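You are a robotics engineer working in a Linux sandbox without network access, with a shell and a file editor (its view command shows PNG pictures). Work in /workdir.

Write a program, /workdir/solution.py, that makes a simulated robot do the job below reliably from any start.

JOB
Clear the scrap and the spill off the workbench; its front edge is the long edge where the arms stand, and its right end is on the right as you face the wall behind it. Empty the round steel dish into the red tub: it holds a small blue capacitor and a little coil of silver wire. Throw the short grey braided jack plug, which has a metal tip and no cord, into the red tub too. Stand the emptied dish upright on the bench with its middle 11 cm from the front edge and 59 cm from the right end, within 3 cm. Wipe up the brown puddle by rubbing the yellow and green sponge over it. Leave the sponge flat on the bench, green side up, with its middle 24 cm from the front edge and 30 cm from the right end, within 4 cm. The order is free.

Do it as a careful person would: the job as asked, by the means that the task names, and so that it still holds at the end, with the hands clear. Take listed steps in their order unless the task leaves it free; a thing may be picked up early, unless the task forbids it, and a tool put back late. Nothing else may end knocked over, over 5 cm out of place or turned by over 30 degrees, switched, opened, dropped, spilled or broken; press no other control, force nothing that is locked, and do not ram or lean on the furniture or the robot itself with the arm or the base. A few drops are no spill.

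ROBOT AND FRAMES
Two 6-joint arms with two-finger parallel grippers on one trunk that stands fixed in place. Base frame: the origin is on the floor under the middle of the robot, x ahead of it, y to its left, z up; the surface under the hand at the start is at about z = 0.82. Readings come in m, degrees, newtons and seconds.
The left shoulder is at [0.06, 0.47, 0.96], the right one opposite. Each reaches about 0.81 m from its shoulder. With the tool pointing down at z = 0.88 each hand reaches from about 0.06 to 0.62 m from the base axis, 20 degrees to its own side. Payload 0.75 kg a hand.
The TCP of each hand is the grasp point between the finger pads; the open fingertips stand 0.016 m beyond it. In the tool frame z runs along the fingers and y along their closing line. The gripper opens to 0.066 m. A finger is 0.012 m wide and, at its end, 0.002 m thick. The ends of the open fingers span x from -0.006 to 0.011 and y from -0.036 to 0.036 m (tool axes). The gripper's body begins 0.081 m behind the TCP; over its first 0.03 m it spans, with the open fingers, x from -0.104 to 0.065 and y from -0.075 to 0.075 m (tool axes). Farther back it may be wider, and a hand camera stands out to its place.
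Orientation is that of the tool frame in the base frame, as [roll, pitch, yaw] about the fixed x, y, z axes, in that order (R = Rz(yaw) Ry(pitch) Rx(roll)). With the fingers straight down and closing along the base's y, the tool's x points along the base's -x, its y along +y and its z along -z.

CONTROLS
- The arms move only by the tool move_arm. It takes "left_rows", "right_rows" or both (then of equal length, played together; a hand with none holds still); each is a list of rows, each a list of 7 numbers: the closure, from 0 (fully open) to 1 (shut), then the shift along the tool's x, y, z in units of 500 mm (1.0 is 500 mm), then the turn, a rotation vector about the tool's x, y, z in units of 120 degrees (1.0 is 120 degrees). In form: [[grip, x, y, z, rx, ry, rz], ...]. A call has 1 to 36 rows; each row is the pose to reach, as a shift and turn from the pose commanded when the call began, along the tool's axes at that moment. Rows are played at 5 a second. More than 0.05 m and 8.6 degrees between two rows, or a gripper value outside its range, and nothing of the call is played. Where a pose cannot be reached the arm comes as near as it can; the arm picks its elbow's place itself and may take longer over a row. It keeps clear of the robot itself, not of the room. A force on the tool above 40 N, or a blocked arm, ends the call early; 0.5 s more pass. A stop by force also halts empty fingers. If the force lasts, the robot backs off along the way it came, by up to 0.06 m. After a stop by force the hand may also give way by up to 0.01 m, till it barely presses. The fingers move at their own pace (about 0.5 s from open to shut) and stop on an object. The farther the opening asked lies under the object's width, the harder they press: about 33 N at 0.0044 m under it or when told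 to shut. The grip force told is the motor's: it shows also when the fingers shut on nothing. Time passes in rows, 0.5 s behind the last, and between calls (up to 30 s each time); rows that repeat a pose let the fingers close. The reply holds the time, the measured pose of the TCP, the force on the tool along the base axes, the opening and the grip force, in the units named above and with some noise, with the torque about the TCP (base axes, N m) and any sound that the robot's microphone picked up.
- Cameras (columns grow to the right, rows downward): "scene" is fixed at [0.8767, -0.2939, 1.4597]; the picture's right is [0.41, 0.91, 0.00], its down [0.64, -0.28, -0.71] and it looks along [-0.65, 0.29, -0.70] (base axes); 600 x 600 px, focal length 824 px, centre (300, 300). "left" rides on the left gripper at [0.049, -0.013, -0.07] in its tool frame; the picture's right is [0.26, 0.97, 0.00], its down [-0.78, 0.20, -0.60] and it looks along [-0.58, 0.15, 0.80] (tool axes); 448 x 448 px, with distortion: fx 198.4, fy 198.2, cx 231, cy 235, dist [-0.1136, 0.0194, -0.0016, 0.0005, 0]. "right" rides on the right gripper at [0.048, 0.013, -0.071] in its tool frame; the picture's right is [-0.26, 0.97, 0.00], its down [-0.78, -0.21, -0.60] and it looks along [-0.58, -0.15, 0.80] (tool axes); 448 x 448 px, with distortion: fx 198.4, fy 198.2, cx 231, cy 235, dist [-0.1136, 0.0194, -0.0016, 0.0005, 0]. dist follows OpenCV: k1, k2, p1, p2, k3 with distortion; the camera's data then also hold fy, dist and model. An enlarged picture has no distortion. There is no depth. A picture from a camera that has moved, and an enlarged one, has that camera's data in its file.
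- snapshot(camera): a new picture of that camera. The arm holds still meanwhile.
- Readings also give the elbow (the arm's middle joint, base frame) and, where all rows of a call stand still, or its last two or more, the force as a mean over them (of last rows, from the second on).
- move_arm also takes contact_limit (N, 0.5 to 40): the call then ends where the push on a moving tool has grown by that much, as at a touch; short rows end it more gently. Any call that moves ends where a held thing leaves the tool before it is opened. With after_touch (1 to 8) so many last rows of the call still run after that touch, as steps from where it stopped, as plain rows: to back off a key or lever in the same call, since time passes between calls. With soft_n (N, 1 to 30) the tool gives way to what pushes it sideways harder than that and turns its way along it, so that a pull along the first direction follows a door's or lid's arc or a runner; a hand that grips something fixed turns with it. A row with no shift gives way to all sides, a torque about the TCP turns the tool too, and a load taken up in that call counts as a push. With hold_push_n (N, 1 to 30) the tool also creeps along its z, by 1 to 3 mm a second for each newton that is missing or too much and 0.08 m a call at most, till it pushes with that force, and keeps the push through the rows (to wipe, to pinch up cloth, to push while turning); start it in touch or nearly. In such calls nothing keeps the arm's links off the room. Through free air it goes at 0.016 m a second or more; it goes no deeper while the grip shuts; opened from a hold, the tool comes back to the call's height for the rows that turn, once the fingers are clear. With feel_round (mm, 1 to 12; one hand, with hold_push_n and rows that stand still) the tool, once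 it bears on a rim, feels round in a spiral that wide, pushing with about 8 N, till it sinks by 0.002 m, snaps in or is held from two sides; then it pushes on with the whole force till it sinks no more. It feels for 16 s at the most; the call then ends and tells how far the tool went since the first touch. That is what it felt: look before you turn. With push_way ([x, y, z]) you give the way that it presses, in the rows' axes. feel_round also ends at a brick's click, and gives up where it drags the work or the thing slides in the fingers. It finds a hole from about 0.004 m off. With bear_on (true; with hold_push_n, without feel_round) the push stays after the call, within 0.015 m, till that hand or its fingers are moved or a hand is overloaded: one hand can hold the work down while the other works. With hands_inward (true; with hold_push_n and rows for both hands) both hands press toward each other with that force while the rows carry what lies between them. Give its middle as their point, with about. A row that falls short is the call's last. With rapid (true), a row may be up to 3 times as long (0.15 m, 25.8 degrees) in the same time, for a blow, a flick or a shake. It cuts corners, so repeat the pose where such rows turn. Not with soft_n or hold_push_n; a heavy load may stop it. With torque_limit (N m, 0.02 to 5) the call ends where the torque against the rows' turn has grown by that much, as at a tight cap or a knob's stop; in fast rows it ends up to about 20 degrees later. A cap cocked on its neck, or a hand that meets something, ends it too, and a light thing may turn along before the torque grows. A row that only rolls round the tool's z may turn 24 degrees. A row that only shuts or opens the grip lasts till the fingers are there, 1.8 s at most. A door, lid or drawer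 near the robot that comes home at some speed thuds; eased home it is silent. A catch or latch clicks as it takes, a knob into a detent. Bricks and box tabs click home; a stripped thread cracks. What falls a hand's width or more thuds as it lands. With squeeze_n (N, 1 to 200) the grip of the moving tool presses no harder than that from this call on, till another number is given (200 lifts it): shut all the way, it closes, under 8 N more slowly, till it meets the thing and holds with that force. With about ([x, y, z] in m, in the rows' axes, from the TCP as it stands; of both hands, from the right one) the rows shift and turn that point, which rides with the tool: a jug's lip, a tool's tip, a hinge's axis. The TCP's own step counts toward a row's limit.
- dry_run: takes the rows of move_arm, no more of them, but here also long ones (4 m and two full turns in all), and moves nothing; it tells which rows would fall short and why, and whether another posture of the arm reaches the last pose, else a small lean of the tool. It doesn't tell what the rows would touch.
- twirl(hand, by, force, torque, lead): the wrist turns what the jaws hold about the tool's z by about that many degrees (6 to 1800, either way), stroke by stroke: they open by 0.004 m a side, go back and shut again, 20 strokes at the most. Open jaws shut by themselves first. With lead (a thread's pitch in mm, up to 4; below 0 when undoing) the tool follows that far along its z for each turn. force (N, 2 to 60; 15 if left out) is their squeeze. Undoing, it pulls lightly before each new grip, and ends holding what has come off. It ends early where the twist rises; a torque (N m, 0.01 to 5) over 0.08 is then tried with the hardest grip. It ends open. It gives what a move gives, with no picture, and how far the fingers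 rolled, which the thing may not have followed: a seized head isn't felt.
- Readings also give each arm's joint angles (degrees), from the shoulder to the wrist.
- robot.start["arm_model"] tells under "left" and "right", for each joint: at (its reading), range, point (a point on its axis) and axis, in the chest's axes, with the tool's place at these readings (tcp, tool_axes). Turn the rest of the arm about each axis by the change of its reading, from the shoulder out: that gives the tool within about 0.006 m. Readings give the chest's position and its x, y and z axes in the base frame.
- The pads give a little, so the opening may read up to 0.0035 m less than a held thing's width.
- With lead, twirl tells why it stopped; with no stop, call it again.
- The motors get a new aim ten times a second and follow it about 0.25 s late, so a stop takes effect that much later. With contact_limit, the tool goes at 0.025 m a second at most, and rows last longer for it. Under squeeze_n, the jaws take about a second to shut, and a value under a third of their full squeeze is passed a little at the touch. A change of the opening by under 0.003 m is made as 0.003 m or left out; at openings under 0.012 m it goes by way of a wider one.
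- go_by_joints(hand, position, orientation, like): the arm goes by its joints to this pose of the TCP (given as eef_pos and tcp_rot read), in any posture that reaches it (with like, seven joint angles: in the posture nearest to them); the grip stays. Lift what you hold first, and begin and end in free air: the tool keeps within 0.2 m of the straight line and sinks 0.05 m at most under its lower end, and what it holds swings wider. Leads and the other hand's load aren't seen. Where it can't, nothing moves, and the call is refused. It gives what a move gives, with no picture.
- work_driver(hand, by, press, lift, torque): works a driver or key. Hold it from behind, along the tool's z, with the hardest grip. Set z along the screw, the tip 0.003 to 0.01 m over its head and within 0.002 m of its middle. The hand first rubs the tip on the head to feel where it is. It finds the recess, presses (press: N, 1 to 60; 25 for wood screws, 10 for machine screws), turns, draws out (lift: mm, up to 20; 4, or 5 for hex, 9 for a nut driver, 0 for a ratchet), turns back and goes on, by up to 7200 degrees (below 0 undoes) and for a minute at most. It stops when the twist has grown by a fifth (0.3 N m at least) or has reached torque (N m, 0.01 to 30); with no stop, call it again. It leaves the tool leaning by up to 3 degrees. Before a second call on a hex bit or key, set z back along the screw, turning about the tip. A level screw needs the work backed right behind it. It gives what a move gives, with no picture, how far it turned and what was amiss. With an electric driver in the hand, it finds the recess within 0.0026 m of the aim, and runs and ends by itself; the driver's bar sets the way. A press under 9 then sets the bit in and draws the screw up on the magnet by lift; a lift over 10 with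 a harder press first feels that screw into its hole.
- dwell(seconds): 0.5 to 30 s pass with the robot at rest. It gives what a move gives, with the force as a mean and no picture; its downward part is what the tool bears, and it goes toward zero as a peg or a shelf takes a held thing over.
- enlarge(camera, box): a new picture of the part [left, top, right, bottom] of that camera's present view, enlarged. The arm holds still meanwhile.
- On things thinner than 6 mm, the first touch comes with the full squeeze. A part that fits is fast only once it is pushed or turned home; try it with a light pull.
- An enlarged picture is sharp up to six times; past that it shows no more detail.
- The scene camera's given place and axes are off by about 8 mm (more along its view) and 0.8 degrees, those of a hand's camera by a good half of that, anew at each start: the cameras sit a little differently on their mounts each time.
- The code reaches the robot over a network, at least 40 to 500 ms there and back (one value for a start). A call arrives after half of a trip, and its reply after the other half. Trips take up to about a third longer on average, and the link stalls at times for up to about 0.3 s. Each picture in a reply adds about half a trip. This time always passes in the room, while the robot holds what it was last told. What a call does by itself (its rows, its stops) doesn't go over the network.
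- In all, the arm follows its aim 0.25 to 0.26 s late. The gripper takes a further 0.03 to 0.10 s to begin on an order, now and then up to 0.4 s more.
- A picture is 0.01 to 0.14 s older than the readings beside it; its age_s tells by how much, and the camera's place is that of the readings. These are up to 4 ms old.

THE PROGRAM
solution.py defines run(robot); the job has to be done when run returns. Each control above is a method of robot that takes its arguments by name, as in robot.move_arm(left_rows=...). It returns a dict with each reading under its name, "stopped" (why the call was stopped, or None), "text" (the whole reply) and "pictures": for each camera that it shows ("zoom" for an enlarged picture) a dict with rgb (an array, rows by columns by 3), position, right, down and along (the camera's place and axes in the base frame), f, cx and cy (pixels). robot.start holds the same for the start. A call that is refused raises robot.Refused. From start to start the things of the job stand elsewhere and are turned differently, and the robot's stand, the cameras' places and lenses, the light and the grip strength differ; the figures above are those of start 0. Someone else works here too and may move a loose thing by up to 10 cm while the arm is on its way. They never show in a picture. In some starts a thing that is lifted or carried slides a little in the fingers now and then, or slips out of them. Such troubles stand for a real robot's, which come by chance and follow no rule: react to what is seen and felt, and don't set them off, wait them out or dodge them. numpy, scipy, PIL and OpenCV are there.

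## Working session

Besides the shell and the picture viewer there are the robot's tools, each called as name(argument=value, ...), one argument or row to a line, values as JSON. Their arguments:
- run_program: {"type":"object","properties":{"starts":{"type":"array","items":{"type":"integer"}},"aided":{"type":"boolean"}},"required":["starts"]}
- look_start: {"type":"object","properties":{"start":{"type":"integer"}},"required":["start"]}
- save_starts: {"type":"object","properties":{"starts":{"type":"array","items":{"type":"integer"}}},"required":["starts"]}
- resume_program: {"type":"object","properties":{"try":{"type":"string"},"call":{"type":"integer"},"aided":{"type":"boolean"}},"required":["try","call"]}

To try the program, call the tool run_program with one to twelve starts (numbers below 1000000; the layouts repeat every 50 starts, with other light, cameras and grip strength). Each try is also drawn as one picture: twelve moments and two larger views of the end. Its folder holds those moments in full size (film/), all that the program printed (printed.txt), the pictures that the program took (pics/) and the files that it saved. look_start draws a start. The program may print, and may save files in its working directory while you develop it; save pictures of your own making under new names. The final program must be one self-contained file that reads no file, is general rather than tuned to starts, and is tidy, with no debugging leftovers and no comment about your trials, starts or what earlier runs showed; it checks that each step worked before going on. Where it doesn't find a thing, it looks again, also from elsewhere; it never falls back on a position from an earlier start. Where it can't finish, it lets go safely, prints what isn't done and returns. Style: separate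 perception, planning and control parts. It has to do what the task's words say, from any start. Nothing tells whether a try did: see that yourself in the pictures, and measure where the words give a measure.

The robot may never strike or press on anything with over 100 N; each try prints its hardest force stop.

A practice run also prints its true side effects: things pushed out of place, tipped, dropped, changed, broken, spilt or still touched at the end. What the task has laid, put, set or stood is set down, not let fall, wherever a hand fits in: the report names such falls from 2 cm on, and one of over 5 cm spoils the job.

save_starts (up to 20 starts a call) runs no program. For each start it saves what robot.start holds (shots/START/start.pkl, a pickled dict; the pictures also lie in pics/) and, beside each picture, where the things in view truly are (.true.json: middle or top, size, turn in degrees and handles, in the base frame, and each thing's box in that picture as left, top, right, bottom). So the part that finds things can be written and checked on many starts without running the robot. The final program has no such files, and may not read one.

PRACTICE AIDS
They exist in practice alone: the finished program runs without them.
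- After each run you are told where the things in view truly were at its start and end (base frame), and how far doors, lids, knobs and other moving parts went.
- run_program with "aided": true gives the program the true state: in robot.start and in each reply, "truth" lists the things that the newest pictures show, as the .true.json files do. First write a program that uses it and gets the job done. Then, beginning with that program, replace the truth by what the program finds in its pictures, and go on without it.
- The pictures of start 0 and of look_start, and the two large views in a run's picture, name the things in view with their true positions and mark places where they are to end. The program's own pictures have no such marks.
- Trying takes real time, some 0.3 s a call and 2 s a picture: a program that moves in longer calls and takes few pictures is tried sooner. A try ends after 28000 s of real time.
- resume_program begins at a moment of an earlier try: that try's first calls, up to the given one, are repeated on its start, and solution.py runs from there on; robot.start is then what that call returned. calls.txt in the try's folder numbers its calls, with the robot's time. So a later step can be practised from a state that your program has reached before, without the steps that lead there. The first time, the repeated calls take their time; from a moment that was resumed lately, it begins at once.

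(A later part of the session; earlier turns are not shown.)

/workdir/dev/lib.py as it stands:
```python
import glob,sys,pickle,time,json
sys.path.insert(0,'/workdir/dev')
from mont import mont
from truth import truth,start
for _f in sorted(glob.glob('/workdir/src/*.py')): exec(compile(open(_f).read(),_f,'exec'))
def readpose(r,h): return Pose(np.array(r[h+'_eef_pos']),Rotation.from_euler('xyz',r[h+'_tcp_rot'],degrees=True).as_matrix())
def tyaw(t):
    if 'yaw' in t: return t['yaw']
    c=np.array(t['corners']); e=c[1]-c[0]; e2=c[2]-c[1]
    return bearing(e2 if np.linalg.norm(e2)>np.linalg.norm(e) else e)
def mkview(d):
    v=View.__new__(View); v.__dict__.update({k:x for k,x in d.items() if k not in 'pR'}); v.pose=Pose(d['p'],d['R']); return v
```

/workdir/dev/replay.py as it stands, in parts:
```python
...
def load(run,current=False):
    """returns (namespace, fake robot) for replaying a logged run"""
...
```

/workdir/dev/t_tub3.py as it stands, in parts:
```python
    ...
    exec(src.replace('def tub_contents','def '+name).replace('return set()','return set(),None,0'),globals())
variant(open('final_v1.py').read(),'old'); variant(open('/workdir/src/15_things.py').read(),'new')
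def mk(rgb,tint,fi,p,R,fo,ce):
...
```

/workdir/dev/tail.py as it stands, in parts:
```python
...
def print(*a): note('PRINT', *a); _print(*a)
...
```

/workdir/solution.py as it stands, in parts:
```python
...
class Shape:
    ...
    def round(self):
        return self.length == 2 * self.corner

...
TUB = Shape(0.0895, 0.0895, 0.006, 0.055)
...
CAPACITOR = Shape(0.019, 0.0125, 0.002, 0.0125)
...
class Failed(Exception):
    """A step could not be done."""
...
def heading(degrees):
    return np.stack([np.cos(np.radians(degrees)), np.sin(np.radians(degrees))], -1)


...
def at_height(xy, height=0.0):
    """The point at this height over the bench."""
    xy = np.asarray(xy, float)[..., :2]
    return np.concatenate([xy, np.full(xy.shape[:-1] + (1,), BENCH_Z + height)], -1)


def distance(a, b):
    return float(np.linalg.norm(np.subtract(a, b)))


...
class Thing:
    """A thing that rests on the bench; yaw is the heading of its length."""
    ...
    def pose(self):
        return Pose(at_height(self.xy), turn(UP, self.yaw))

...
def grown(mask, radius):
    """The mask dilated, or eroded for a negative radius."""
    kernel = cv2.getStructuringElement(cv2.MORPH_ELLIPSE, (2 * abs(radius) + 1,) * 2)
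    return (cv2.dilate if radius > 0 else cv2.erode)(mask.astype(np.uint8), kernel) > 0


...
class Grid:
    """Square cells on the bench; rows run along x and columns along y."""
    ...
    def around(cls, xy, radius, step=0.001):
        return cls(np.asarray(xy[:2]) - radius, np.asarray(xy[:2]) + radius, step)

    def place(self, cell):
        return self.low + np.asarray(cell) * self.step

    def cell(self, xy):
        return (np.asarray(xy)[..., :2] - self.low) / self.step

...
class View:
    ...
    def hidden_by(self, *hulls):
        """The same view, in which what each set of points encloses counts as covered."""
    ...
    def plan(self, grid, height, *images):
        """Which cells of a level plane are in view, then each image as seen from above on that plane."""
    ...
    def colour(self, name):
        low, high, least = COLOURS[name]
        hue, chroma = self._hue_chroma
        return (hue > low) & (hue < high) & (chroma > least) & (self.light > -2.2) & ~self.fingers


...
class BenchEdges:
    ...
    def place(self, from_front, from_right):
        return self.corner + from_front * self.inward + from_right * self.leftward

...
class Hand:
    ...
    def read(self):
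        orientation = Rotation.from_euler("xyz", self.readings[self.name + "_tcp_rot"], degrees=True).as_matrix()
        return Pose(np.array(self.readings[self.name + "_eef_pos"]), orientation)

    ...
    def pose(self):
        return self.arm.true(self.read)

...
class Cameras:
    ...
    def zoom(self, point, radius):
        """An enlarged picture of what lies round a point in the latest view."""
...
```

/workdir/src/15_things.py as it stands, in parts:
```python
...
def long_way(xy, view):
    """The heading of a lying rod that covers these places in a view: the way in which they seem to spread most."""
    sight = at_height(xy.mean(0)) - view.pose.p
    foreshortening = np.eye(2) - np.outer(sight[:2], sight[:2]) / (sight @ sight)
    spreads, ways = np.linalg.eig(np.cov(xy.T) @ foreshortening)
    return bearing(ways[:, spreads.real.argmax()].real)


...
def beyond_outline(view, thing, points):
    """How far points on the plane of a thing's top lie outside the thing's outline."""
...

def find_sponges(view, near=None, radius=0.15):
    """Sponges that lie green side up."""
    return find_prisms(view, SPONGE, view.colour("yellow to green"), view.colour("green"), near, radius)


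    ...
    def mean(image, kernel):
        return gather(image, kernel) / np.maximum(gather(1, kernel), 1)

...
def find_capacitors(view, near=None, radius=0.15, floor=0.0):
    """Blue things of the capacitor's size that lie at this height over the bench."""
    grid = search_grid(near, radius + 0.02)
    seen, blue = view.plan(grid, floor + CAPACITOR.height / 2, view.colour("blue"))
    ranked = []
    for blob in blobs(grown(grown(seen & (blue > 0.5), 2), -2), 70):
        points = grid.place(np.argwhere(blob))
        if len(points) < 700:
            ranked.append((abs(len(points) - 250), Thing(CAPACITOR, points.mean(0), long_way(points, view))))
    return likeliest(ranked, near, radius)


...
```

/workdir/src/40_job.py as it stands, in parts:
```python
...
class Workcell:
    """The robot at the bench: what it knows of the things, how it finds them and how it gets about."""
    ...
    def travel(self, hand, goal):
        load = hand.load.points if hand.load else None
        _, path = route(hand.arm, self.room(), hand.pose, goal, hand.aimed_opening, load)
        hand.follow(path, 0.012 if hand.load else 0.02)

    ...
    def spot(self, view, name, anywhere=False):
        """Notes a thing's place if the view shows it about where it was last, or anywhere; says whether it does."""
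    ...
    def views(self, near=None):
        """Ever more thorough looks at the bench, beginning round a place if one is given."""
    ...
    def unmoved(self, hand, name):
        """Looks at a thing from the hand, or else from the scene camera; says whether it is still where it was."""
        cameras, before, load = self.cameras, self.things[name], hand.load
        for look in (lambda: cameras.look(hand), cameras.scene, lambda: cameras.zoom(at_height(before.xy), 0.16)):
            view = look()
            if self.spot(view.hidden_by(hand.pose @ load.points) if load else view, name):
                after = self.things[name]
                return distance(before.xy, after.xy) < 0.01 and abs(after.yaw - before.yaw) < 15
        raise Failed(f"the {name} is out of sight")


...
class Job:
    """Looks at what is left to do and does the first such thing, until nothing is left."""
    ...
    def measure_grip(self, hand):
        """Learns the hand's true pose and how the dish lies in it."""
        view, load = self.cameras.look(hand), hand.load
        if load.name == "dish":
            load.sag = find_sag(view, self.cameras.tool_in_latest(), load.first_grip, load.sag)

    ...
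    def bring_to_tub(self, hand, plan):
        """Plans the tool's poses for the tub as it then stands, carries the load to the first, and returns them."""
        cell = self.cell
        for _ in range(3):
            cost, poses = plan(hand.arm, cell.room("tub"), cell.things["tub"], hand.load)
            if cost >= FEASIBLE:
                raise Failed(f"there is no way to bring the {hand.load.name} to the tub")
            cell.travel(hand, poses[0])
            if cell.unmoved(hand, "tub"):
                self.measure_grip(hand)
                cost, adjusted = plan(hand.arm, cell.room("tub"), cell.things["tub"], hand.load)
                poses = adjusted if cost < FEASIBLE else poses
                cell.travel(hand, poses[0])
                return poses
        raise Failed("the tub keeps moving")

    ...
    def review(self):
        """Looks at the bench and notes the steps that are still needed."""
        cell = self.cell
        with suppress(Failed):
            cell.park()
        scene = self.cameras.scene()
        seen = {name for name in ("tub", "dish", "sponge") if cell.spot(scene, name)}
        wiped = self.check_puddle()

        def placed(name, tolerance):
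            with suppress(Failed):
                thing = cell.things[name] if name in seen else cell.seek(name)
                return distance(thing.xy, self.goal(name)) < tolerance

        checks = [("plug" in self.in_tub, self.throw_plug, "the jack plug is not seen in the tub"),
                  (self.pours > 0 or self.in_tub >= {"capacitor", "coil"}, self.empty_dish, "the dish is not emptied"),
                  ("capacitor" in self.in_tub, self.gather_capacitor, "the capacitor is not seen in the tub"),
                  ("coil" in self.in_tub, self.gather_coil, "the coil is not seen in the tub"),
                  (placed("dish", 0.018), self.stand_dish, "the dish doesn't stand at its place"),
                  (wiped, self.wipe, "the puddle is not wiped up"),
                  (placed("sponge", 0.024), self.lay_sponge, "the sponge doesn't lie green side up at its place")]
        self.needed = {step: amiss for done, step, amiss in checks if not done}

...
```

View /tmp/m3.png

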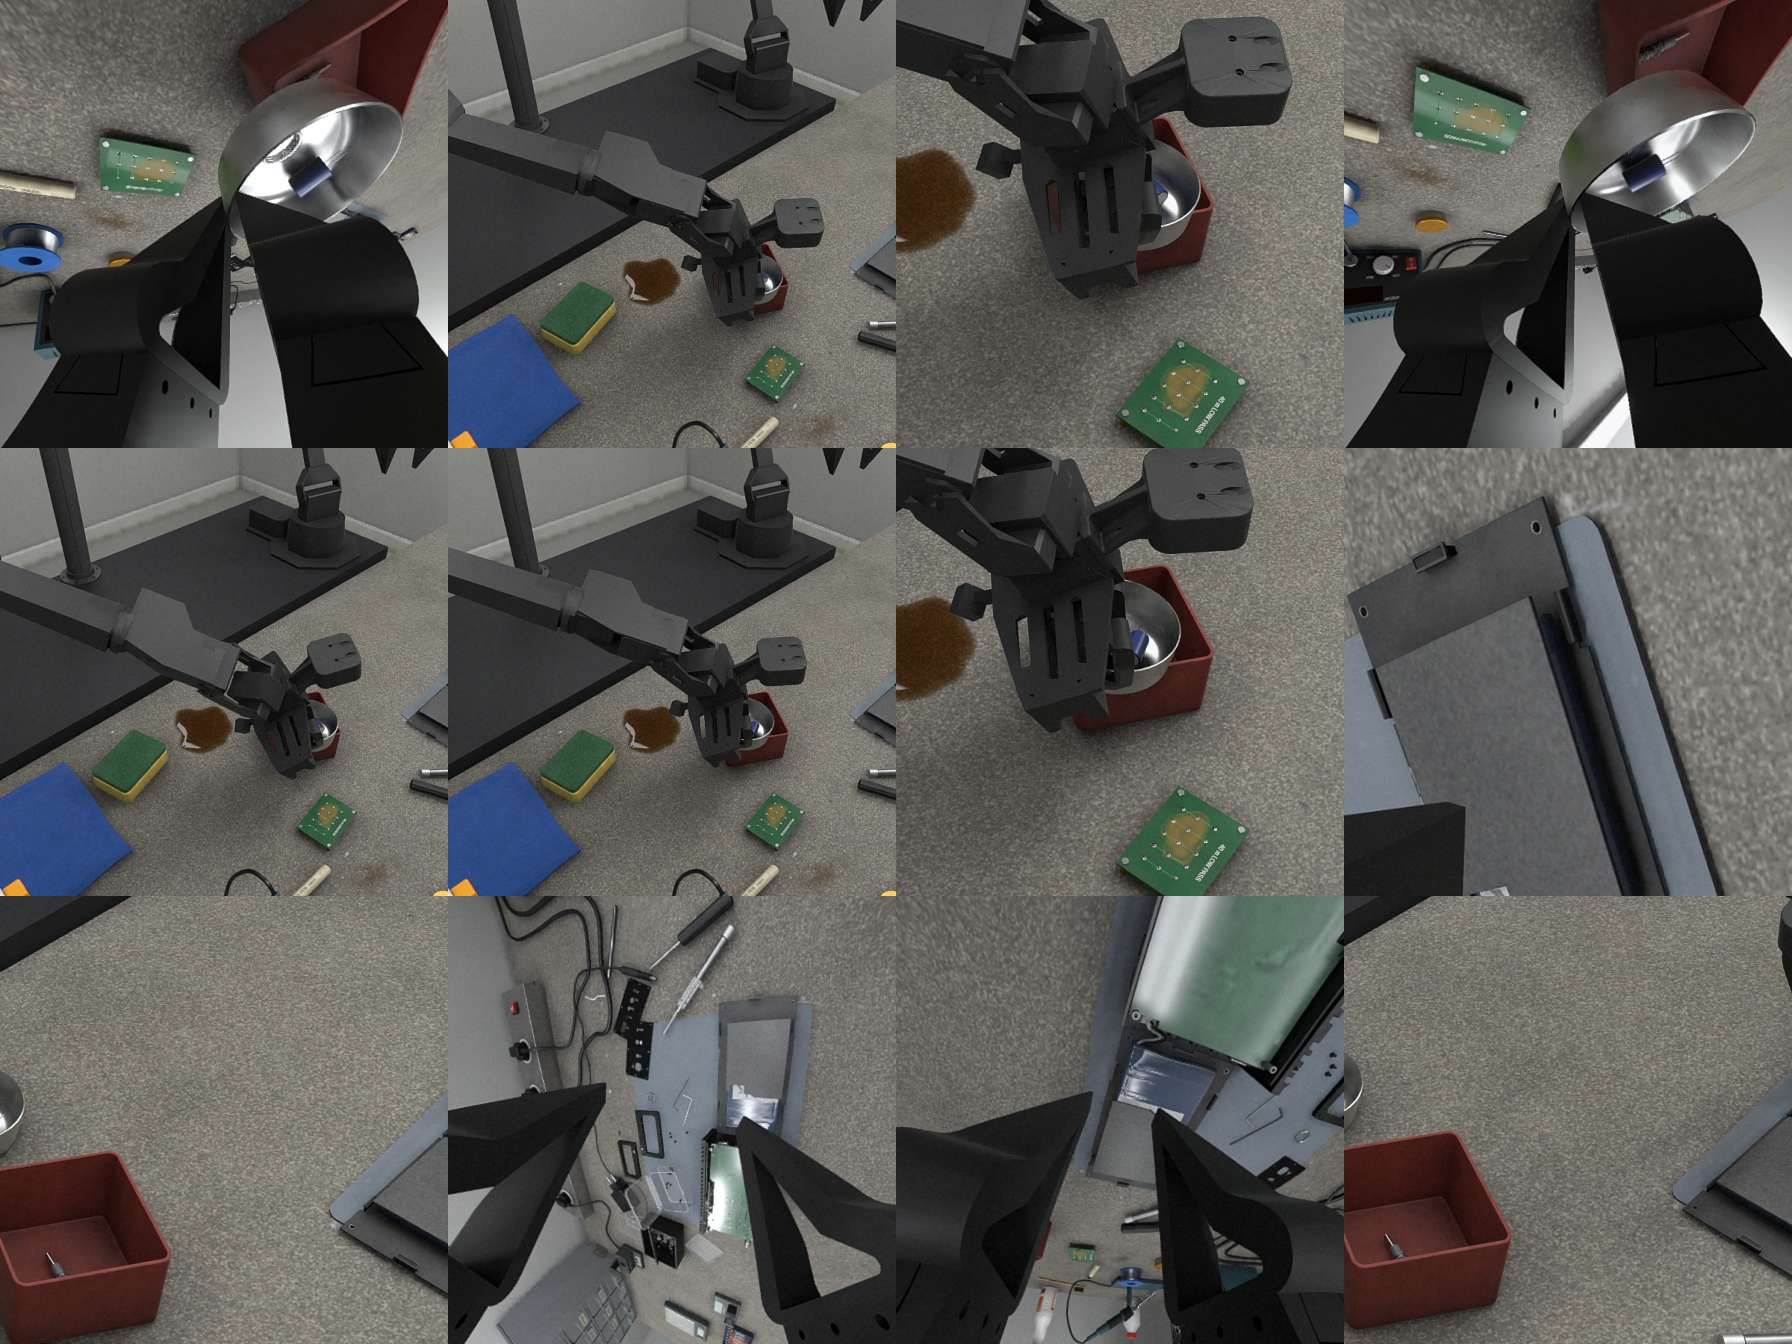

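```bash
cd /workdir; cat dev/rec.py dev/build.sh; sed -n 1,62p src/10_see.py; sed -n 138,172p src/10_see.py; grep -n -B6 -A6 "unmoved" runs/032_start421/notes.txt | cut -c1-170 | sed -n 1,70p
```

```text
# ================================================================ dev recorder
import pickle, traceback
LOG = []
class _Rec:
    def __init__(s, robot): s._r = robot; s.start = robot.start; s.Refused = robot.Refused; s.n = 0; s.truth = {}; s.t = 0; s._note(robot.start); LOG.append(('start', 0, {}, robot.start))
    def _note(s, r):
        for t in r.get('truth') or []: s.truth[t['name']] = t
        s.t = r.get('time_s', s.t)
    def __getattr__(s, name):
        def call(**kw):
            r = getattr(s._r, name)(**kw); s.n += 1; s._note(r)
            LOG.append((name, s.n, kw, {k: v for k, v in r.items() if k != 'text'}))
            if r.get('stopped'): note('STOP', r['stopped'])
            if 'sound' in r['text'] or 'heard' in r['text']: note('SOUND', [l for l in r['text'].split('\n') if 'sound' in l or 'heard' in l])
            return r
        return call
REC = None
NOTES = []
def fmt(x):
    if isinstance(x, Thing): return 'Thing(%.4f %.4f %.1f)' % (*x.xy, x.yaw)
    if isinstance(x, Pose): return 'Pose(%s yaw %.1f tilt %.1f)' % (np.round(x.p, 4), bearing(x.R[:, 1]) - 90, np.degrees(np.arccos(np.clip(-x.R[2, 2], -1, 1))))
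    if isinstance(x, np.ndarray): return np.array2string(x, precision=4, suppress_small=True)
    if isinstance(x, float): return '%.4g' % x
    if isinstance(x, (list, tuple)) and len(x) < 6: return '[' + ', '.join(map(fmt, x)) + ']'
    return str(x)
def note(*a): NOTES.append('%3d %5.1f ' % (REC.n, REC.t) + ' '.join(map(fmt, a)))
def recorded(body):
    def run(robot):
        global REC
        REC = _Rec(robot)
        try: body(REC)
        except BaseException: note(traceback.format_exc()); print(traceback.format_exc()[-150:])
        pickle.dump(LOG, open('log.pkl', 'wb')); open('notes.txt', 'w').write('\n'.join(NOTES) + '\n')
    return run
_look = Cameras.look
def look(self, hand):
    v = _look(self, hand)
    LOG.append(('view', REC.n, dict(hand=hand.name, p=v.pose.p, R=v.pose.R, tint=v.tint, mp=hand.arm.camera.p, mR=hand.arm.camera.R, opening=hand.opening), {}))
    note('  look', hand.name, len(v.ties[0]) if hasattr(v, 'ties') else 'NOT LOCATED', hand.pose, np.round(hand.arm.offset * 1000, 1), np.round(turn_between(np.eye(3), hand.arm.twist), 1))
    return v
Cameras.look = look
_scene = Cameras.scene
def scene(self):
    v = _scene(self); LOG.append(('view', REC.n, dict(hand='scene', p=v.pose.p, R=v.pose.R, tint=v.tint), {})); return v
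Cameras.scene = scene
_follow = Hand.follow
def follow(self, path, *a, **k):
    _follow(self, path, *a, **k)
    note('    moved', self.name, path[-1], 'err', np.round((self.pose.p - path[-1].p) * 1000, 1), np.round(turn_between(path[-1].R, self.pose.R), 1), 'F', self.readings[self.name + '_force'], 'w', self.opening)
Hand.follow = follow
cd /workdir; if [ "$1" = final ]; then cat src/*.py > solution.py; else cat src/*.py dev/rec.py dev/tail.py $1 > solution.py; fi; python -B -c "import solution"; rm -rf __pycache__

# ---------------------------------------------------------------- perception: pictures

# Hue range and least chroma, relative to the colour of the bench.
COLOURS = {"red": (-20, 23, 0.22), "brown": (27, 74, 0.16), "yellow to green": (73, 172, 0.24),
           "green": (128, 172, 0.24), "blue": (212, 275, 0.20)}
WORK_AREA = (np.array([0.17, -0.45]), np.array([0.68, 0.50]))


def blur(image, sigma):
    return cv2.GaussianBlur(np.asarray(image, np.float32), (0, 0), sigma)


def masked_blur(image, mask, sigma):
    return blur(image * mask, sigma) / (blur(mask, sigma) + 1e-4)


def grown(mask, radius):
    """The mask dilated, or eroded for a negative radius."""
    kernel = cv2.getStructuringElement(cv2.MORPH_ELLIPSE, (2 * abs(radius) + 1,) * 2)
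    return (cv2.dilate if radius > 0 else cv2.erode)(mask.astype(np.uint8), kernel) > 0


def blobs(mask, least):
    """The connected parts of at least so many cells, the largest first."""
    count, labels, stats, _ = cv2.connectedComponentsWithStats(mask.astype(np.uint8))
    areas = stats[:, cv2.CC_STAT_AREA]
    return [labels == k for k in sorted(range(1, count), key=lambda k: -areas[k]) if areas[k] >= least]


def filled(mask):
    """The convex hull of a mask."""
    hull = cv2.convexHull(np.argwhere(mask)[:, ::-1].astype(np.int32))
    return cv2.fillConvexPoly(np.zeros(mask.shape, np.uint8), hull, 1) > 0


def sample(image, uv):
    return map_coordinates(np.asarray(image, np.float32), np.moveaxis(uv[..., ::-1], -1, 0), order=1, mode="nearest")


class Grid:
    """Square cells on the bench; rows run along x and columns along y."""

    def __init__(self, low, high, step=0.001):
        self.step = step
        self.low = np.round(np.asarray(low, float) / step) * step
        self.shape = tuple(np.maximum(np.round((np.asarray(high) - self.low) / step).astype(int), 2))

    @classmethod
    def around(cls, xy, radius, step=0.001):
        return cls(np.asarray(xy[:2]) - radius, np.asarray(xy[:2]) + radius, step)

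    def place(self, cell):
        return self.low + np.asarray(cell) * self.step

    def cell(self, xy):
        return (np.asarray(xy)[..., :2] - self.low) / self.step

    def points(self, height=0.0):
        return at_height(self.place(np.moveaxis(np.indices(self.shape), 0, -1)), height)



    @cached_property
    def _hue_chroma(self):
        logs = np.log((blur(self.rgb, 0.7) + 4) / self.tint.astype(np.float32))
        a, b = logs[..., 0] - logs[..., 1], logs[..., 1] - logs[..., 2]
        return (np.degrees(np.arctan2(b, a)) + 60) % 360 - 60, np.hypot(a, b)

    @property
    def chroma(self):
        return self._hue_chroma[1]

    @property
    def black(self):
        """Where the robot itself, or another black thing, may hide something."""
        return self.fingers | ((self.light < -0.7) & (self.chroma < 0.22))

    def colour(self, name):
        low, high, least = COLOURS[name]
        hue, chroma = self._hue_chroma
        return (hue > low) & (hue < high) & (chroma > least) & (self.light > -2.2) & ~self.fingers


# ---------------------------------------------------------------- perception: the bench and the cameras

def grain(view, grid):
    """The speckle of the bare bench at unit contrast, and the cells in which it shows."""
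    seen, light, chroma = view.plan(grid, 0.0, view.light, view.chroma)
    smooth = blur(light, 2.0)
    other = ~seen | (blur(chroma, 1.5) > 0.15) | (smooth < -0.8) | (np.abs(smooth - blur(light, 5.0)) > 0.06)
    bare = ~grown(other, 3) & (view.pixel_size(grid.points()) < 0.003)
    speckle = (blur(light, 1.0) - masked_blur(light, bare, 4.0)) * bare
    contrast = np.sqrt(masked_blur(speckle ** 2, bare, 10))
    bare &= contrast > 0.003
    return np.clip(speckle / (contrast + 1e-4), -2.5, 2.5) * bare, bare
```

```bash
cd /workdir; python3 - <<'E'
p='src/15_things.py'; s=open(p).read()
s=s.replace('''def find_sponges(view, near=None''','''def shows_corner(view, tub):
    """Whether a view that shows little of the tub bears out its place: red up to a corner of it, and none beyond."""
    grid = Grid.around(tub.xy, 0.15)
    seen, red = view.plan(grid, TUB.height, view.colour("red"))
    points = grid.place(np.argwhere(grown(grown(seen & (red > 0.5), -2), 2)))
    beyond = beyond_outline(view, tub, points)
    outline = points[beyond > -0.003]
    return (len(outline) > 120 and np.sum(beyond > 0.005) < 0.2 * len(outline)
            and np.linalg.eigvalsh(np.cov(outline.T))[0] > 0.005 ** 2)


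def find_sponges(view, near=None''')
s=s.replace('''        if len(points) < 700:
            ranked.append((abs(len(points) - 250), Thing(CAPACITOR, points.mean(0), long_way(points, view))))
''','''        way = long_way(points, view)
        if len(points) < 700 and np.ptp(points @ heading(way)) < min(0.036, 3 * np.ptp(points @ heading(way + 90))):
            ranked.append((abs(len(points) - 250), Thing(CAPACITOR, points.mean(0), way)))
''')
open(p,'w').write(s)

p='src/40_job.py'; s=open(p).read()
s=s.replace('''            view = look()
            if self.spot(view.hidden_by(hand.pose @ load.points) if load else view, name):
                after = self.things[name]
                return distance(before.xy, after.xy) < 0.01 and abs(after.yaw - before.yaw) < 15
        raise Failed(f"the {name} is out of sight")
''','''            views.append(look().hidden_by(hand.pose @ load.points) if load else look())
            if self.spot(views[-1], name):
                after = self.things[name]
                return distance(before.xy, after.xy) < 0.01 and abs(after.yaw - before.yaw) < 15
        if name == "tub" and any(shows_corner(view, before) for view in views):
            return True
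        raise Failed(f"the {name} is out of sight")
''')
s=s.replace("        cameras, before, load = self.cameras, self.things[name], hand.load\n","        cameras, before, load, views = self.cameras, self.things[name], hand.load, []\n")
s=s.replace('''        cell = self.cell
        for _ in range(3):
            cost, poses = plan(''','''        cell, start = self.cell, hand.pose
        for _ in range(3):
            cost, poses = plan(''')
s=s.replace('''            if cell.unmoved(hand, "tub"):
                self.measure_grip(hand)
''','''            try:
                unmoved = cell.unmoved(hand, "tub")
            except Failed:  # the hand and its load hide it
                cell.travel(hand, start)
                unmoved = cell.unmoved(hand, "tub")
            if unmoved:
                self.measure_grip(hand)
''')
old=s[s.index('        checks = [("plug" in self.in_tub'):s.index('                  (placed("dish", 0.018)')]
new='''        emptied = self.pours > 0 or self.in_tub >= {"capacitor", "coil"}
        astray = {"capacitor", "coil"} - self.in_tub if emptied else set()
        checks = [("plug" in self.in_tub, self.throw_plug, "the jack plug is not seen in the tub"),
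                  (emptied, self.empty_dish, "the dish is not emptied"),
                  ("capacitor" not in astray, self.gather_capacitor, "the capacitor is not seen in the tub"),
                  ("coil" not in astray, self.gather_coil, "the coil is not seen in the tub"),
'''
s=s.replace(old,new)
open(p,'w').write(s)
E
cat dev/tail.py; cat > dev/exp_tub.py <<'E'

# ---- record the three looks at the tub, and how the two tests judge them
TUBS=[]
_unmoved=Workcell.unmoved
def grab(self,hand,tag):
    c,before=self.cameras,self.things['tub']
    for k,look in enumerate((lambda: c.look(hand), c.scene, lambda: c.zoom(at_height(before.xy), 0.16))):
        v=look().hidden_by(hand.pose @ hand.load.points)
        TUBS.append((tag,hand.load.name,k,dict(rgb=v.rgb,tint=v.tint,fingers=v.fingers,p=v.pose.p,R=v.pose.R,focal=v.focal,centre=v.centre,distortion=v.distortion),before.xy,before.yaw))
    pickle.dump(TUBS,open('tubs.pkl','wb'))
def unmoved(self,hand,name):
    if name=='tub': grab(self,hand,'over')
    return _unmoved(self,hand,name)
Workcell.unmoved=unmoved
_bring=Job.bring_to_tub
def bring(self,hand,plan):
    grab(self.cell,hand,'start'); return _bring(self,hand,plan)
Job.bring_to_tub=bring
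E
sh dev/build.sh dev/exp_tub.py
cd dev; python3 - <<'E'
from lib import *
# scene cameras on the right side, for layouts in which the right hand pours
R=[0,3,9,11,20,22,23,25,35,37,38,39,42,45,47,49]
for p in glob.glob('/workdir/shots/*'):
    i=int(p.split('/')[-1])
    if i%50 in R:
        c=json.load(open(p+'/pics/000_scene.json'))['position']
        if c[1]<-0.45: print(i,np.round(c,2),end='; ')
print(json.load(open('/workdir/runs/036_start547/pics/000_scene.json'))['position'])
E
```

```text
NAMES = dict(tub='red battery recycling tub', dish='steel dish', sponge='sponge', plug='braided jack plug', capacitor='blue capacitor', coil='tinned wire coil')
def _wrap(name, show):
    f = globals()[name]
    def g(*a, **k):
        r = f(*a, **k); note(name, *show(r)); return r
    globals()[name] = g
_gr = lambda r: (r.hand, r.cost, r.stages[-1])
_wrap('plan_pinch', _gr); _wrap('plan_dish_grasp', _gr); _wrap('plan_straddle', _gr)
_wrap('plan_drop', lambda r: (r[0], r[1][1]))
_wrap('plan_wipe', lambda r: (r[0], r[1] and r[1][0], r[1] and len(r[1])))
_wrap('plan_sponge_rest', lambda r: r)
_wrap('plan_view', lambda r: r)
_wrap('route', lambda r: (r[0], max(p.p[2] for p in r[1])))
_wrap('find_edges', lambda r: (None,) if r is None else (r.corner, bearing(r.inward)))
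_wrap('find_stains', lambda r: (len(r[0]), float(r[1])))
_wrap('tub_contents', lambda r: (r,))
def _tr(n):
    t = REC.truth.get(NAMES[n]); return None if t is None else (t['centre'], t.get('yaw'), t.get('tilt'))
for _n, _f in list(FINDERS.items()):
    def _g(*a, _n=_n, _f=_f):
        r = _f(*a); note('find', _n, r or 'NONE', 'true', _tr(_n)); return r
    FINDERS[_n] = _g
_fh = find_sag
def find_sag(view, tool, grip, last):
    r = _fh(view, tool, grip, last)
    if r is last: note('held NONE', _tr('dish'))
    else: d = tool @ sagged(grip, r).inverse(); note('held', d @ np.array([0, 0, 0.0145]), np.degrees(np.arccos(d.R[2, 2])), 'true', _tr('dish'))
    return r
_so = Hand.set_opening
def so(self, *a, **k):
    _so(self, *a, **k); note('grip', self.name, a, self.opening, self.readings[self.name + '_gripper_force'])
Hand.set_opening = so
_at = Job.attempt
def attempt(self, step):
    step.__name__ != 'review' and note('#### STEP', step.__name__); return _at(self, step)
Job.attempt = attempt
_print = print
def print(*a): note('PRINT', *a); _print(*a)
run = recorded(run)
175 [ 0.19 -0.61  1.35]; 159 [ 0.73 -0.58  1.38]; 372 [ 0.48 -0.61  1.43]; 359 [ 0.73 -0.85  1.64]; 275 [ 0.3  -0.61  1.37]; 172 [ 0.59 -0.55  1.43]; 209 [ 0.81 -0.47  1.4 ]; 170 [ 0.35 -0.67  1.42]; [0.7507, -0.4398, 1.4242]
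```

run_program(
  starts=[547,209,159,172,372,170,597,549],
  aided=true,
)

```text
start 547: the program ran to its end; ended at 345 s after 149 calls; force stops 0; side effects: none; picture: runs/037_start547/film.png
truly, at the start (base frame, m): blue capacitor middle [0.447, -0.124, 0.83], turned -90.0 degrees; red battery recycling tub middle [0.429, 0.001, 0.847], turned 150.0 degrees; tinned wire coil middle [0.415, -0.13, 0.827], turned -90.0 degrees; braided jack plug middle [0.428, 0.251, 0.824], turned 158.0 degrees; steel dish middle [0.43, -0.13, 0.834], turned -90.0 degrees; workbench front strip top [0.315, 0.35, 0.82], turned -90.0 degrees; sponge middle [0.306, -0.22, 0.836]; microfibre cloth middle [0.318, -0.382, 0.823], its own corners [[0.225, -0.284, 0.823], [0.219, -0.47, 0.823], [0.405, -0.477, 0.823], [0.411, -0.291, 0.823]], 100% lying open; bench cleaner bottle trigger middle [0.5, -0.439, 1.0], turned to -0.0 degrees (shut 0.0, open 20.0); green filter board middle [0.55, -0.08, 0.826], turned -82.0 degrees; flux pen middle [0.592, -0.183, 0.826], turned 0.0 degrees; flux pen's cap middle [0.592, -0.231, 0.826], turned 0.0 degrees; bench cleaner bottle middle [0.5, -0.47, 0.932], turned -90.0 degrees; flux brush middle [0.531, -0.37, 0.828], turned -10.0 degrees; battery pack middle [0.555, 0.243, 0.829], turned -89.0 degrees; soldering iron middle [0.686, -0.25, 0.9], turned 0.0 degrees
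truly, at the end (base frame, m): blue capacitor middle [0.458, -0.007, 0.828], turned -157.0 degrees; red battery recycling tub middle [0.429, 0.001, 0.847], turned 150.0 degrees; tinned wire coil middle [0.43, 0.02, 0.829], turned -119.0 degrees; braided jack plug middle [0.432, 0.005, 0.826], turned -179.0 degrees; steel dish middle [0.3, 0.047, 0.834], turned -59.0 degrees; workbench front strip top [0.315, 0.35, 0.82], turned -90.0 degrees; sponge middle [0.431, -0.24, 0.836]; bench cleaner bottle trigger middle [0.5, -0.439, 1.0], turned to -0.0 degrees (shut 0.0, open 20.0); microfibre cloth middle [0.318, -0.382, 0.823], its own corners [[0.225, -0.284, 0.823], [0.219, -0.47, 0.823], [0.405, -0.477, 0.823], [0.411, -0.291, 0.823]], 100% lying open; bench cleaner bottle middle [0.5, -0.47, 0.932], turned -90.0 degrees; white battery wire middle [0.532, 0.316, 0.842]; black battery wire middle [0.534, 0.316, 0.843]; open radio middle [0.56, 0.406, 0.845], turned -90.0 degrees; flux brush middle [0.531, -0.37, 0.828], turned -10.0 degrees; battery pack middle [0.555, 0.243, 0.829], turned -89.0 degrees; back cover middle [0.56, 0.234, 0.824], turned -89.0 degrees
truly, parts that move: bench cleaner bottle trigger turns from 0 (shut) to 20 (open) degrees: -0 at the start, -0 to -0 on the way, -0 at the end
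Done.

start 209: the program ran to its end; ended at 340 s after 145 calls; force stops 0; side effects: none; picture: runs/037_start209/film.png
truly, at the start (base frame, m): blue capacitor middle [0.547, -0.124, 0.83], turned -90.0 degrees; red battery recycling tub middle [0.517, -0.008, 0.847], turned 173.0 degrees; tinned wire coil middle [0.515, -0.13, 0.827], turned -90.0 degrees; braided jack plug middle [0.505, 0.166, 0.824], turned -127.0 degrees; steel dish middle [0.53, -0.13, 0.834], turned -90.0 degrees; workbench front strip top [0.415, 0.35, 0.82], turned -90.0 degrees; sponge middle [0.373, -0.227, 0.836]; microfibre cloth middle [0.418, -0.382, 0.823], its own corners [[0.325, -0.285, 0.823], [0.319, -0.47, 0.823], [0.505, -0.477, 0.823], [0.511, -0.291, 0.823]], 100% lying open; bench cleaner bottle trigger middle [0.6, -0.439, 1.0], turned to -0.0 degrees (shut 0.0, open 20.0)
truly, at the end (base frame, m): blue capacitor middle [0.489, 0.016, 0.828], turned -101.0 degrees; red battery recycling tub middle [0.517, -0.008, 0.847], turned 173.0 degrees; tinned wire coil middle [0.509, -0.041, 0.825], turned 160.0 degrees; braided jack plug middle [0.532, -0.012, 0.826], turned -21.0 degrees; steel dish middle [0.4, 0.05, 0.834], turned -82.0 degrees; workbench front strip top [0.415, 0.35, 0.82], turned -90.0 degrees; sponge middle [0.534, -0.241, 0.836]; microfibre cloth middle [0.418, -0.382, 0.823], its own corners [[0.325, -0.285, 0.823], [0.319, -0.47, 0.823], [0.505, -0.477, 0.823], [0.511, -0.291, 0.823]], 100% lying open; bench cleaner bottle trigger middle [0.6, -0.439, 1.0], turned to -0.0 degrees (shut 0.0, open 20.0); bench cleaner bottle middle [0.6, -0.47, 0.932], turned -90.0 degrees
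truly, parts that move: bench cleaner bottle trigger turns from 0 (shut) to 20 (open) degrees: -0 at the start, -0 to -0 on the way, -0 at the end
Done.

start 159: the program ran to its end; ended at 370 s after 144 calls; force stops 0; side effects: none; picture: runs/037_start159/film.png
truly, at the start (base frame, m): blue capacitor middle [0.547, -0.124, 0.83], turned -90.0 degrees; red battery recycling tub middle [0.517, -0.008, 0.847], turned 173.0 degrees; tinned wire coil middle [0.515, -0.13, 0.827], turned -90.0 degrees; braided jack plug middle [0.505, 0.166, 0.824], turned -127.0 degrees; steel dish middle [0.53, -0.13, 0.834], turned -90.0 degrees; workbench front strip top [0.415, 0.35, 0.82], turned -90.0 degrees; sponge middle [0.373, -0.227, 0.836]; microfibre cloth middle [0.418, -0.382, 0.823], its own corners [[0.325, -0.285, 0.823], [0.319, -0.47, 0.823], [0.505, -0.477, 0.823], [0.511, -0.291, 0.823]], 100% lying open; bench cleaner bottle trigger middle [0.6, -0.439, 1.0], turned to -0.0 degrees (shut 0.0, open 20.0); bench cleaner bottle middle [0.6, -0.47, 0.932], turned -90.0 degrees; flux brush middle [0.631, -0.37, 0.828], turned -10.0 degrees; flux pen's cap middle [0.692, -0.231, 0.826], turned 0.0 degrees; flux pen middle [0.692, -0.184, 0.826], turned 0.0 degrees; green filter board middle [0.65, -0.08, 0.826], turned -82.0 degrees; soldering iron middle [0.786, -0.25, 0.9], turned 0.0 degrees
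truly, at the end (base frame, m): blue capacitor middle [0.543, -0.045, 0.837], turned 161.0 degrees; red battery recycling tub middle [0.517, -0.008, 0.847], turned 173.0 degrees; tinned wire coil middle [0.511, 0.023, 0.825], turned -164.0 degrees; braided jack plug middle [0.532, -0.015, 0.826], turned -27.0 degrees; steel dish middle [0.402, 0.05, 0.834], turned -60.0 degrees; workbench front strip top [0.415, 0.35, 0.82], turned -90.0 degrees; sponge middle [0.533, -0.239, 0.836]; microfibre cloth middle [0.418, -0.382, 0.823], its own corners [[0.325, -0.285, 0.823], [0.319, -0.47, 0.823], [0.505, -0.477, 0.823], [0.511, -0.291, 0.823]], 100% lying open; bench cleaner bottle trigger middle [0.6, -0.439, 1.0], turned to -0.0 degrees (shut 0.0, open 20.0); bench cleaner bottle middle [0.6, -0.47, 0.932], turned -90.0 degrees
truly, parts that move: bench cleaner bottle trigger turns from 0 (shut) to 20 (open) degrees: -0 at the start, -0 to -0 on the way, -0 at the end
Done.

start 172: the program ran to its end; ended at 337 s after 149 calls; force stops 0; side effects: none; picture: runs/037_start172/film.png
truly, at the start (base frame, m): blue capacitor middle [0.447, -0.124, 0.83], turned -90.0 degrees; red battery recycling tub middle [0.423, -0.03, 0.847], turned 179.0 degrees; tinned wire coil middle [0.415, -0.13, 0.827], turned -90.0 degrees; braided jack plug middle [0.409, 0.182, 0.824], turned 10.0 degrees; steel dish middle [0.43, -0.13, 0.834], turned -90.0 degrees; workbench front strip top [0.315, 0.35, 0.82], turned -90.0 degrees; sponge middle [0.353, -0.241, 0.836]; bench cleaner bottle trigger middle [0.5, -0.439, 1.0], turned to -0.0 degrees (shut 0.0, open 20.0); microfibre cloth middle [0.318, -0.382, 0.823], its own corners [[0.225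, -0.285, 0.823], [0.219, -0.47, 0.823], [0.405, -0.477, 0.823], [0.411, -0.291, 0.823]], 100% lying open; green filter board middle [0.55, -0.08, 0.826], turned -82.0 degrees; flux pen's cap middle [0.592, -0.231, 0.826], turned 0.0 degrees; flux pen middle [0.592, -0.184, 0.826], turned 0.0 degrees; bench cleaner bottle middle [0.5, -0.47, 0.932], turned -90.0 degrees; flux brush middle [0.531, -0.37, 0.828], turned -10.0 degrees; soldering iron middle [0.686, -0.25, 0.9], turned 0.0 degrees; battery pack middle [0.556, 0.242, 0.829], turned -89.0 degrees
truly, at the end (base frame, m): blue capacitor middle [0.398, 0.004, 0.828], turned -20.0 degrees; red battery recycling tub middle [0.427, -0.029, 0.847], turned -179.0 degrees; tinned wire coil middle [0.455, -0.038, 0.825], turned -54.0 degrees; braided jack plug middle [0.441, -0.053, 0.826], turned -40.0 degrees; steel dish middle [0.301, 0.05, 0.834], turned -26.0 degrees; workbench front strip top [0.315, 0.35, 0.82], turned -90.0 degrees; sponge middle [0.43, -0.239, 0.836]; bench cleaner bottle trigger middle [0.5, -0.439, 1.0], turned to -0.0 degrees (shut 0.0, open 20.0); microfibre cloth middle [0.318, -0.382, 0.823], its own corners [[0.225, -0.285, 0.823], [0.219, -0.47, 0.823], [0.405, -0.477, 0.823], [0.411, -0.291, 0.823]], 100% lying open; bench cleaner bottle middle [0.5, -0.47, 0.932], turned -90.0 degrees; flux brush middle [0.531, -0.37, 0.828], turned -10.0 degrees
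truly, parts that move: bench cleaner bottle trigger turns from 0 (shut) to 20 (open) degrees: -0 at the start, -0 to -0 on the way, -0 at the end
Done.

start 372: the program ran to its end; ended at 373 s after 169 calls; force stops 0; side effects: none; picture: runs/037_start372/film.png
truly, at the start (base frame, m): blue capacitor middle [0.447, -0.124, 0.83], turned -90.0 degrees; red battery recycling tub middle [0.423, -0.03, 0.847], turned 179.0 degrees; tinned wire coil middle [0.415, -0.13, 0.827], turned -90.0 degrees; braided jack plug middle [0.409, 0.182, 0.824], turned 11.0 degrees; steel dish middle [0.43, -0.13, 0.834], turned -90.0 degrees; workbench front strip top [0.315, 0.35, 0.82], turned -90.0 degrees; sponge middle [0.353, -0.241, 0.836]; microfibre cloth middle [0.318, -0.382, 0.823], its own corners [[0.225, -0.284, 0.823], [0.219, -0.47, 0.823], [0.405, -0.477, 0.823], [0.411, -0.291, 0.823]], 100% lying open; green filter board middle [0.55, -0.08, 0.826], turned -82.0 degrees; flux pen middle [0.592, -0.183, 0.826], turned 0.0 degrees; flux pen's cap middle [0.592, -0.231, 0.826], turned 0.0 degrees; bench cleaner bottle middle [0.5, -0.47, 0.932], turned -90.0 degrees; flux brush middle [0.531, -0.37, 0.828], turned -10.0 degrees; battery pack middle [0.555, 0.243, 0.829], turned -89.0 degrees; small hex driver middle [0.643, 0.078, 0.826], turned -154.0 degrees; soldering iron middle [0.686, -0.25, 0.9], turned 0.0 degrees
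truly, at the end (base frame, m): blue capacitor middle [0.39, -0.045, 0.828], turned -63.0 degrees; red battery recycling tub middle [0.423, -0.03, 0.847], turned 179.0 degrees; tinned wire coil middle [0.426, -0.002, 0.825], turned 162.0 degrees; braided jack plug middle [0.443, -0.052, 0.826], turned -56.0 degrees; steel dish middle [0.301, 0.046, 0.834], turned -28.0 degrees; workbench front strip top [0.315, 0.35, 0.82], turned -90.0 degrees; sponge middle [0.428, -0.24, 0.836]; microfibre cloth middle [0.318, -0.382, 0.823], its own corners [[0.225, -0.284, 0.823], [0.219, -0.47, 0.823], [0.405, -0.477, 0.823], [0.411, -0.291, 0.823]], 100% lying open; bench cleaner bottle middle [0.5, -0.47, 0.932], turned -90.0 degrees; open radio middle [0.56, 0.406, 0.845], turned -90.0 degrees; battery pack middle [0.555, 0.243, 0.829], turned -89.0 degrees; back cover middle [0.56, 0.234, 0.824], turned -89.0 degrees
truly, parts that move: bench cleaner bottle trigger turns from 0 (shut) to 20 (open) degrees: -0 at the start, -0 to -0 on the way, -0 at the end
Done.

start 170: the program ran to its end; ended at 335 s after 150 calls; force stops 0; side effects: none; picture: runs/037_start170/film.png
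truly, at the start (base frame, m): blue capacitor middle [0.497, -0.124, 0.83], turned -90.0 degrees; red battery recycling tub middle [0.46, 0.042, 0.847], turned -1.0 degrees; tinned wire coil middle [0.465, -0.13, 0.827], turned -90.0 degrees; braided jack plug middle [0.48, 0.263, 0.824], turned -113.0 degrees; steel dish middle [0.48, -0.13, 0.834], turned -90.0 degrees; workbench front strip top [0.365, 0.35, 0.82], turned -90.0 degrees; sponge middle [0.315, -0.24, 0.836]; microfibre cloth middle [0.368, -0.382, 0.823], its own corners [[0.275, -0.284, 0.823], [0.269, -0.47, 0.823], [0.455, -0.477, 0.823], [0.461, -0.291, 0.823]], 100% lying open; bench cleaner bottle trigger middle [0.55, -0.439, 1.0], turned to -0.0 degrees (shut 0.0, open 20.0); green filter board middle [0.6, -0.08, 0.826], turned -82.0 degrees; bench cleaner bottle middle [0.55, -0.47, 0.932], turned -90.0 degrees; battery pack middle [0.605, 0.243, 0.829], turned -89.0 degrees; back cover middle [0.61, 0.234, 0.824], turned -89.0 degrees
truly, at the end (base frame, m): blue capacitor middle [0.486, 0.041, 0.828], turned -7.0 degrees; red battery recycling tub middle [0.46, 0.042, 0.847], turned -1.0 degrees; tinned wire coil middle [0.481, 0.005, 0.829], turned 12.0 degrees; braided jack plug middle [0.471, 0.038, 0.826], turned -28.0 degrees; steel dish middle [0.35, 0.054, 0.834], turned -39.0 degrees; workbench front strip top [0.365, 0.35, 0.82], turned -90.0 degrees; sponge middle [0.484, -0.24, 0.836]; microfibre cloth middle [0.368, -0.382, 0.823], its own corners [[0.275, -0.284, 0.823], [0.269, -0.47, 0.823], [0.455, -0.477, 0.823], [0.461, -0.291, 0.823]], 100% lying open; white battery wire middle [0.582, 0.316, 0.842]; black battery wire middle [0.584, 0.316, 0.843]; open radio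 middle [0.61, 0.406, 0.845], turned -90.0 degrees
truly, parts that move: bench cleaner bottle trigger turns from 0 (shut) to 20 (open) degrees: -0 at the start, -0 to -0 on the way, -0 at the end; clear screw box lid turns from 0 (shut) to 175 (open) degrees: 95 at the start, 95 to 95 on the way, 95 at the end
Done.

start 597: the program ran to its end; ended at 419 s after 155 calls; force stops 0; side effects: none; picture: runs/037_start597/film.png
truly, at the start (base frame, m): blue capacitor middle [0.447, -0.124, 0.83], turned -90.0 degrees; red battery recycling tub middle [0.429, 0.001, 0.847], turned 150.0 degrees; tinned wire coil middle [0.415, -0.13, 0.827], turned -90.0 degrees; braided jack plug middle [0.428, 0.251, 0.824], turned 158.0 degrees; steel dish middle [0.43, -0.13, 0.834], turned -90.0 degrees; workbench front strip top [0.315, 0.35, 0.82], turned -90.0 degrees; sponge middle [0.306, -0.22, 0.836]; microfibre cloth middle [0.318, -0.382, 0.823], its own corners [[0.225, -0.284, 0.823], [0.219, -0.47, 0.823], [0.405, -0.477, 0.823], [0.411, -0.291, 0.823]], 100% lying open; bench cleaner bottle middle [0.5, -0.47, 0.932], turned -90.0 degrees; flux brush middle [0.531, -0.37, 0.828], turned -10.0 degrees; flux pen's cap middle [0.592, -0.231, 0.826], turned 0.0 degrees; flux pen middle [0.592, -0.183, 0.826], turned 0.0 degrees; green filter board middle [0.55, -0.08, 0.826], turned -82.0 degrees; soldering iron middle [0.686, -0.25, 0.9], turned 0.0 degrees; battery pack middle [0.555, 0.243, 0.829], turned -89.0 degrees; back cover middle [0.56, 0.234, 0.824], turned -89.0 degrees
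truly, at the end (base frame, m): blue capacitor middle [0.42, -0.011, 0.828], turned 157.0 degrees; red battery recycling tub middle [0.429, 0.001, 0.847], turned 150.0 degrees; tinned wire coil middle [0.39, 0.002, 0.825], turned -85.0 degrees; braided jack plug middle [0.429, 0.003, 0.826], turned 167.0 degrees; steel dish middle [0.3, 0.048, 0.834], turned -56.0 degrees; sponge middle [0.425, -0.24, 0.836]; bench cleaner bottle trigger middle [0.5, -0.439, 1.0], turned to -0.0 degrees (shut 0.0, open 20.0); microfibre cloth middle [0.318, -0.382, 0.823], its own corners [[0.225, -0.284, 0.823], [0.219, -0.47, 0.823], [0.405, -0.477, 0.823], [0.411, -0.291, 0.823]], 100% lying open; bench cleaner bottle middle [0.5, -0.47, 0.932], turned -90.0 degrees; flux brush middle [0.531, -0.37, 0.828], turned -10.0 degrees; battery pack middle [0.555, 0.243, 0.829], turned -89.0 degrees; back cover middle [0.56, 0.234, 0.824], turned -89.0 degrees
truly, parts that move: bench cleaner bottle trigger turns from 0 (shut) to 20 (open) degrees: -0 at the start, -0 to -0 on the way, -0 at the end
Done.

start 549: the program ran to its end; ended at 390 s after 171 calls; force stops 0; side effects: none; picture: runs/037_start549/film.png
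truly, at the start (base frame, m): blue capacitor middle [0.497, -0.124, 0.83], turned -90.0 degrees; red battery recycling tub middle [0.488, 0.0, 0.847], turned -119.0 degrees; tinned wire coil middle [0.465, -0.13, 0.827], turned -90.0 degrees; braided jack plug middle [0.402, 0.229, 0.824], turned -11.0 degrees; steel dish middle [0.48, -0.13, 0.834], turned -90.0 degrees; workbench front strip top [0.365, 0.35, 0.82], turned -90.0 degrees; sponge middle [0.288, -0.214, 0.836]; microfibre cloth middle [0.368, -0.382, 0.823], its own corners [[0.275, -0.284, 0.823], [0.269, -0.47, 0.823], [0.455, -0.477, 0.823], [0.461, -0.291, 0.823]], 100% lying open; green filter board middle [0.6, -0.08, 0.826], turned -82.0 degrees; battery pack middle [0.605, 0.243, 0.829], turned -89.0 degrees; back cover middle [0.61, 0.234, 0.824], turned -89.0 degrees
truly, at the end (base frame, m): blue capacitor middle [0.484, 0.022, 0.828], turned -3.0 degrees; red battery recycling tub middle [0.488, 0.0, 0.847], turned -119.0 degrees; tinned wire coil middle [0.476, 0.005, 0.825], turned 101.0 degrees; braided jack plug middle [0.503, -0.006, 0.826], turned -47.0 degrees; steel dish middle [0.348, 0.047, 0.834], turned -76.0 degrees; sponge middle [0.481, -0.239, 0.836]; microfibre cloth middle [0.368, -0.382, 0.823], its own corners [[0.275, -0.284, 0.823], [0.269, -0.47, 0.823], [0.455, -0.477, 0.823], [0.461, -0.291, 0.823]], 100% lying open; bench cleaner bottle trigger middle [0.55, -0.439, 1.0], turned to -0.0 degrees (shut 0.0, open 20.0); bench cleaner bottle middle [0.55, -0.47, 0.932], turned -90.0 degrees; white battery wire middle [0.582, 0.316, 0.842]; black battery wire middle [0.584, 0.316, 0.843]; open radio middle [0.61, 0.406, 0.845], turned -90.0 degrees; flux brush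 middle [0.581, -0.37, 0.828], turned -10.0 degrees
truly, parts that move: bench cleaner bottle trigger turns from 0 (shut) to 20 (open) degrees: -0 at the start, -0 to -0 on the way, -0 at the end; temperature dial turns from -135 (shut) to 135 (open) degrees: -45 at the start, -45 to -45 on the way, -45 at the end
Done.
```

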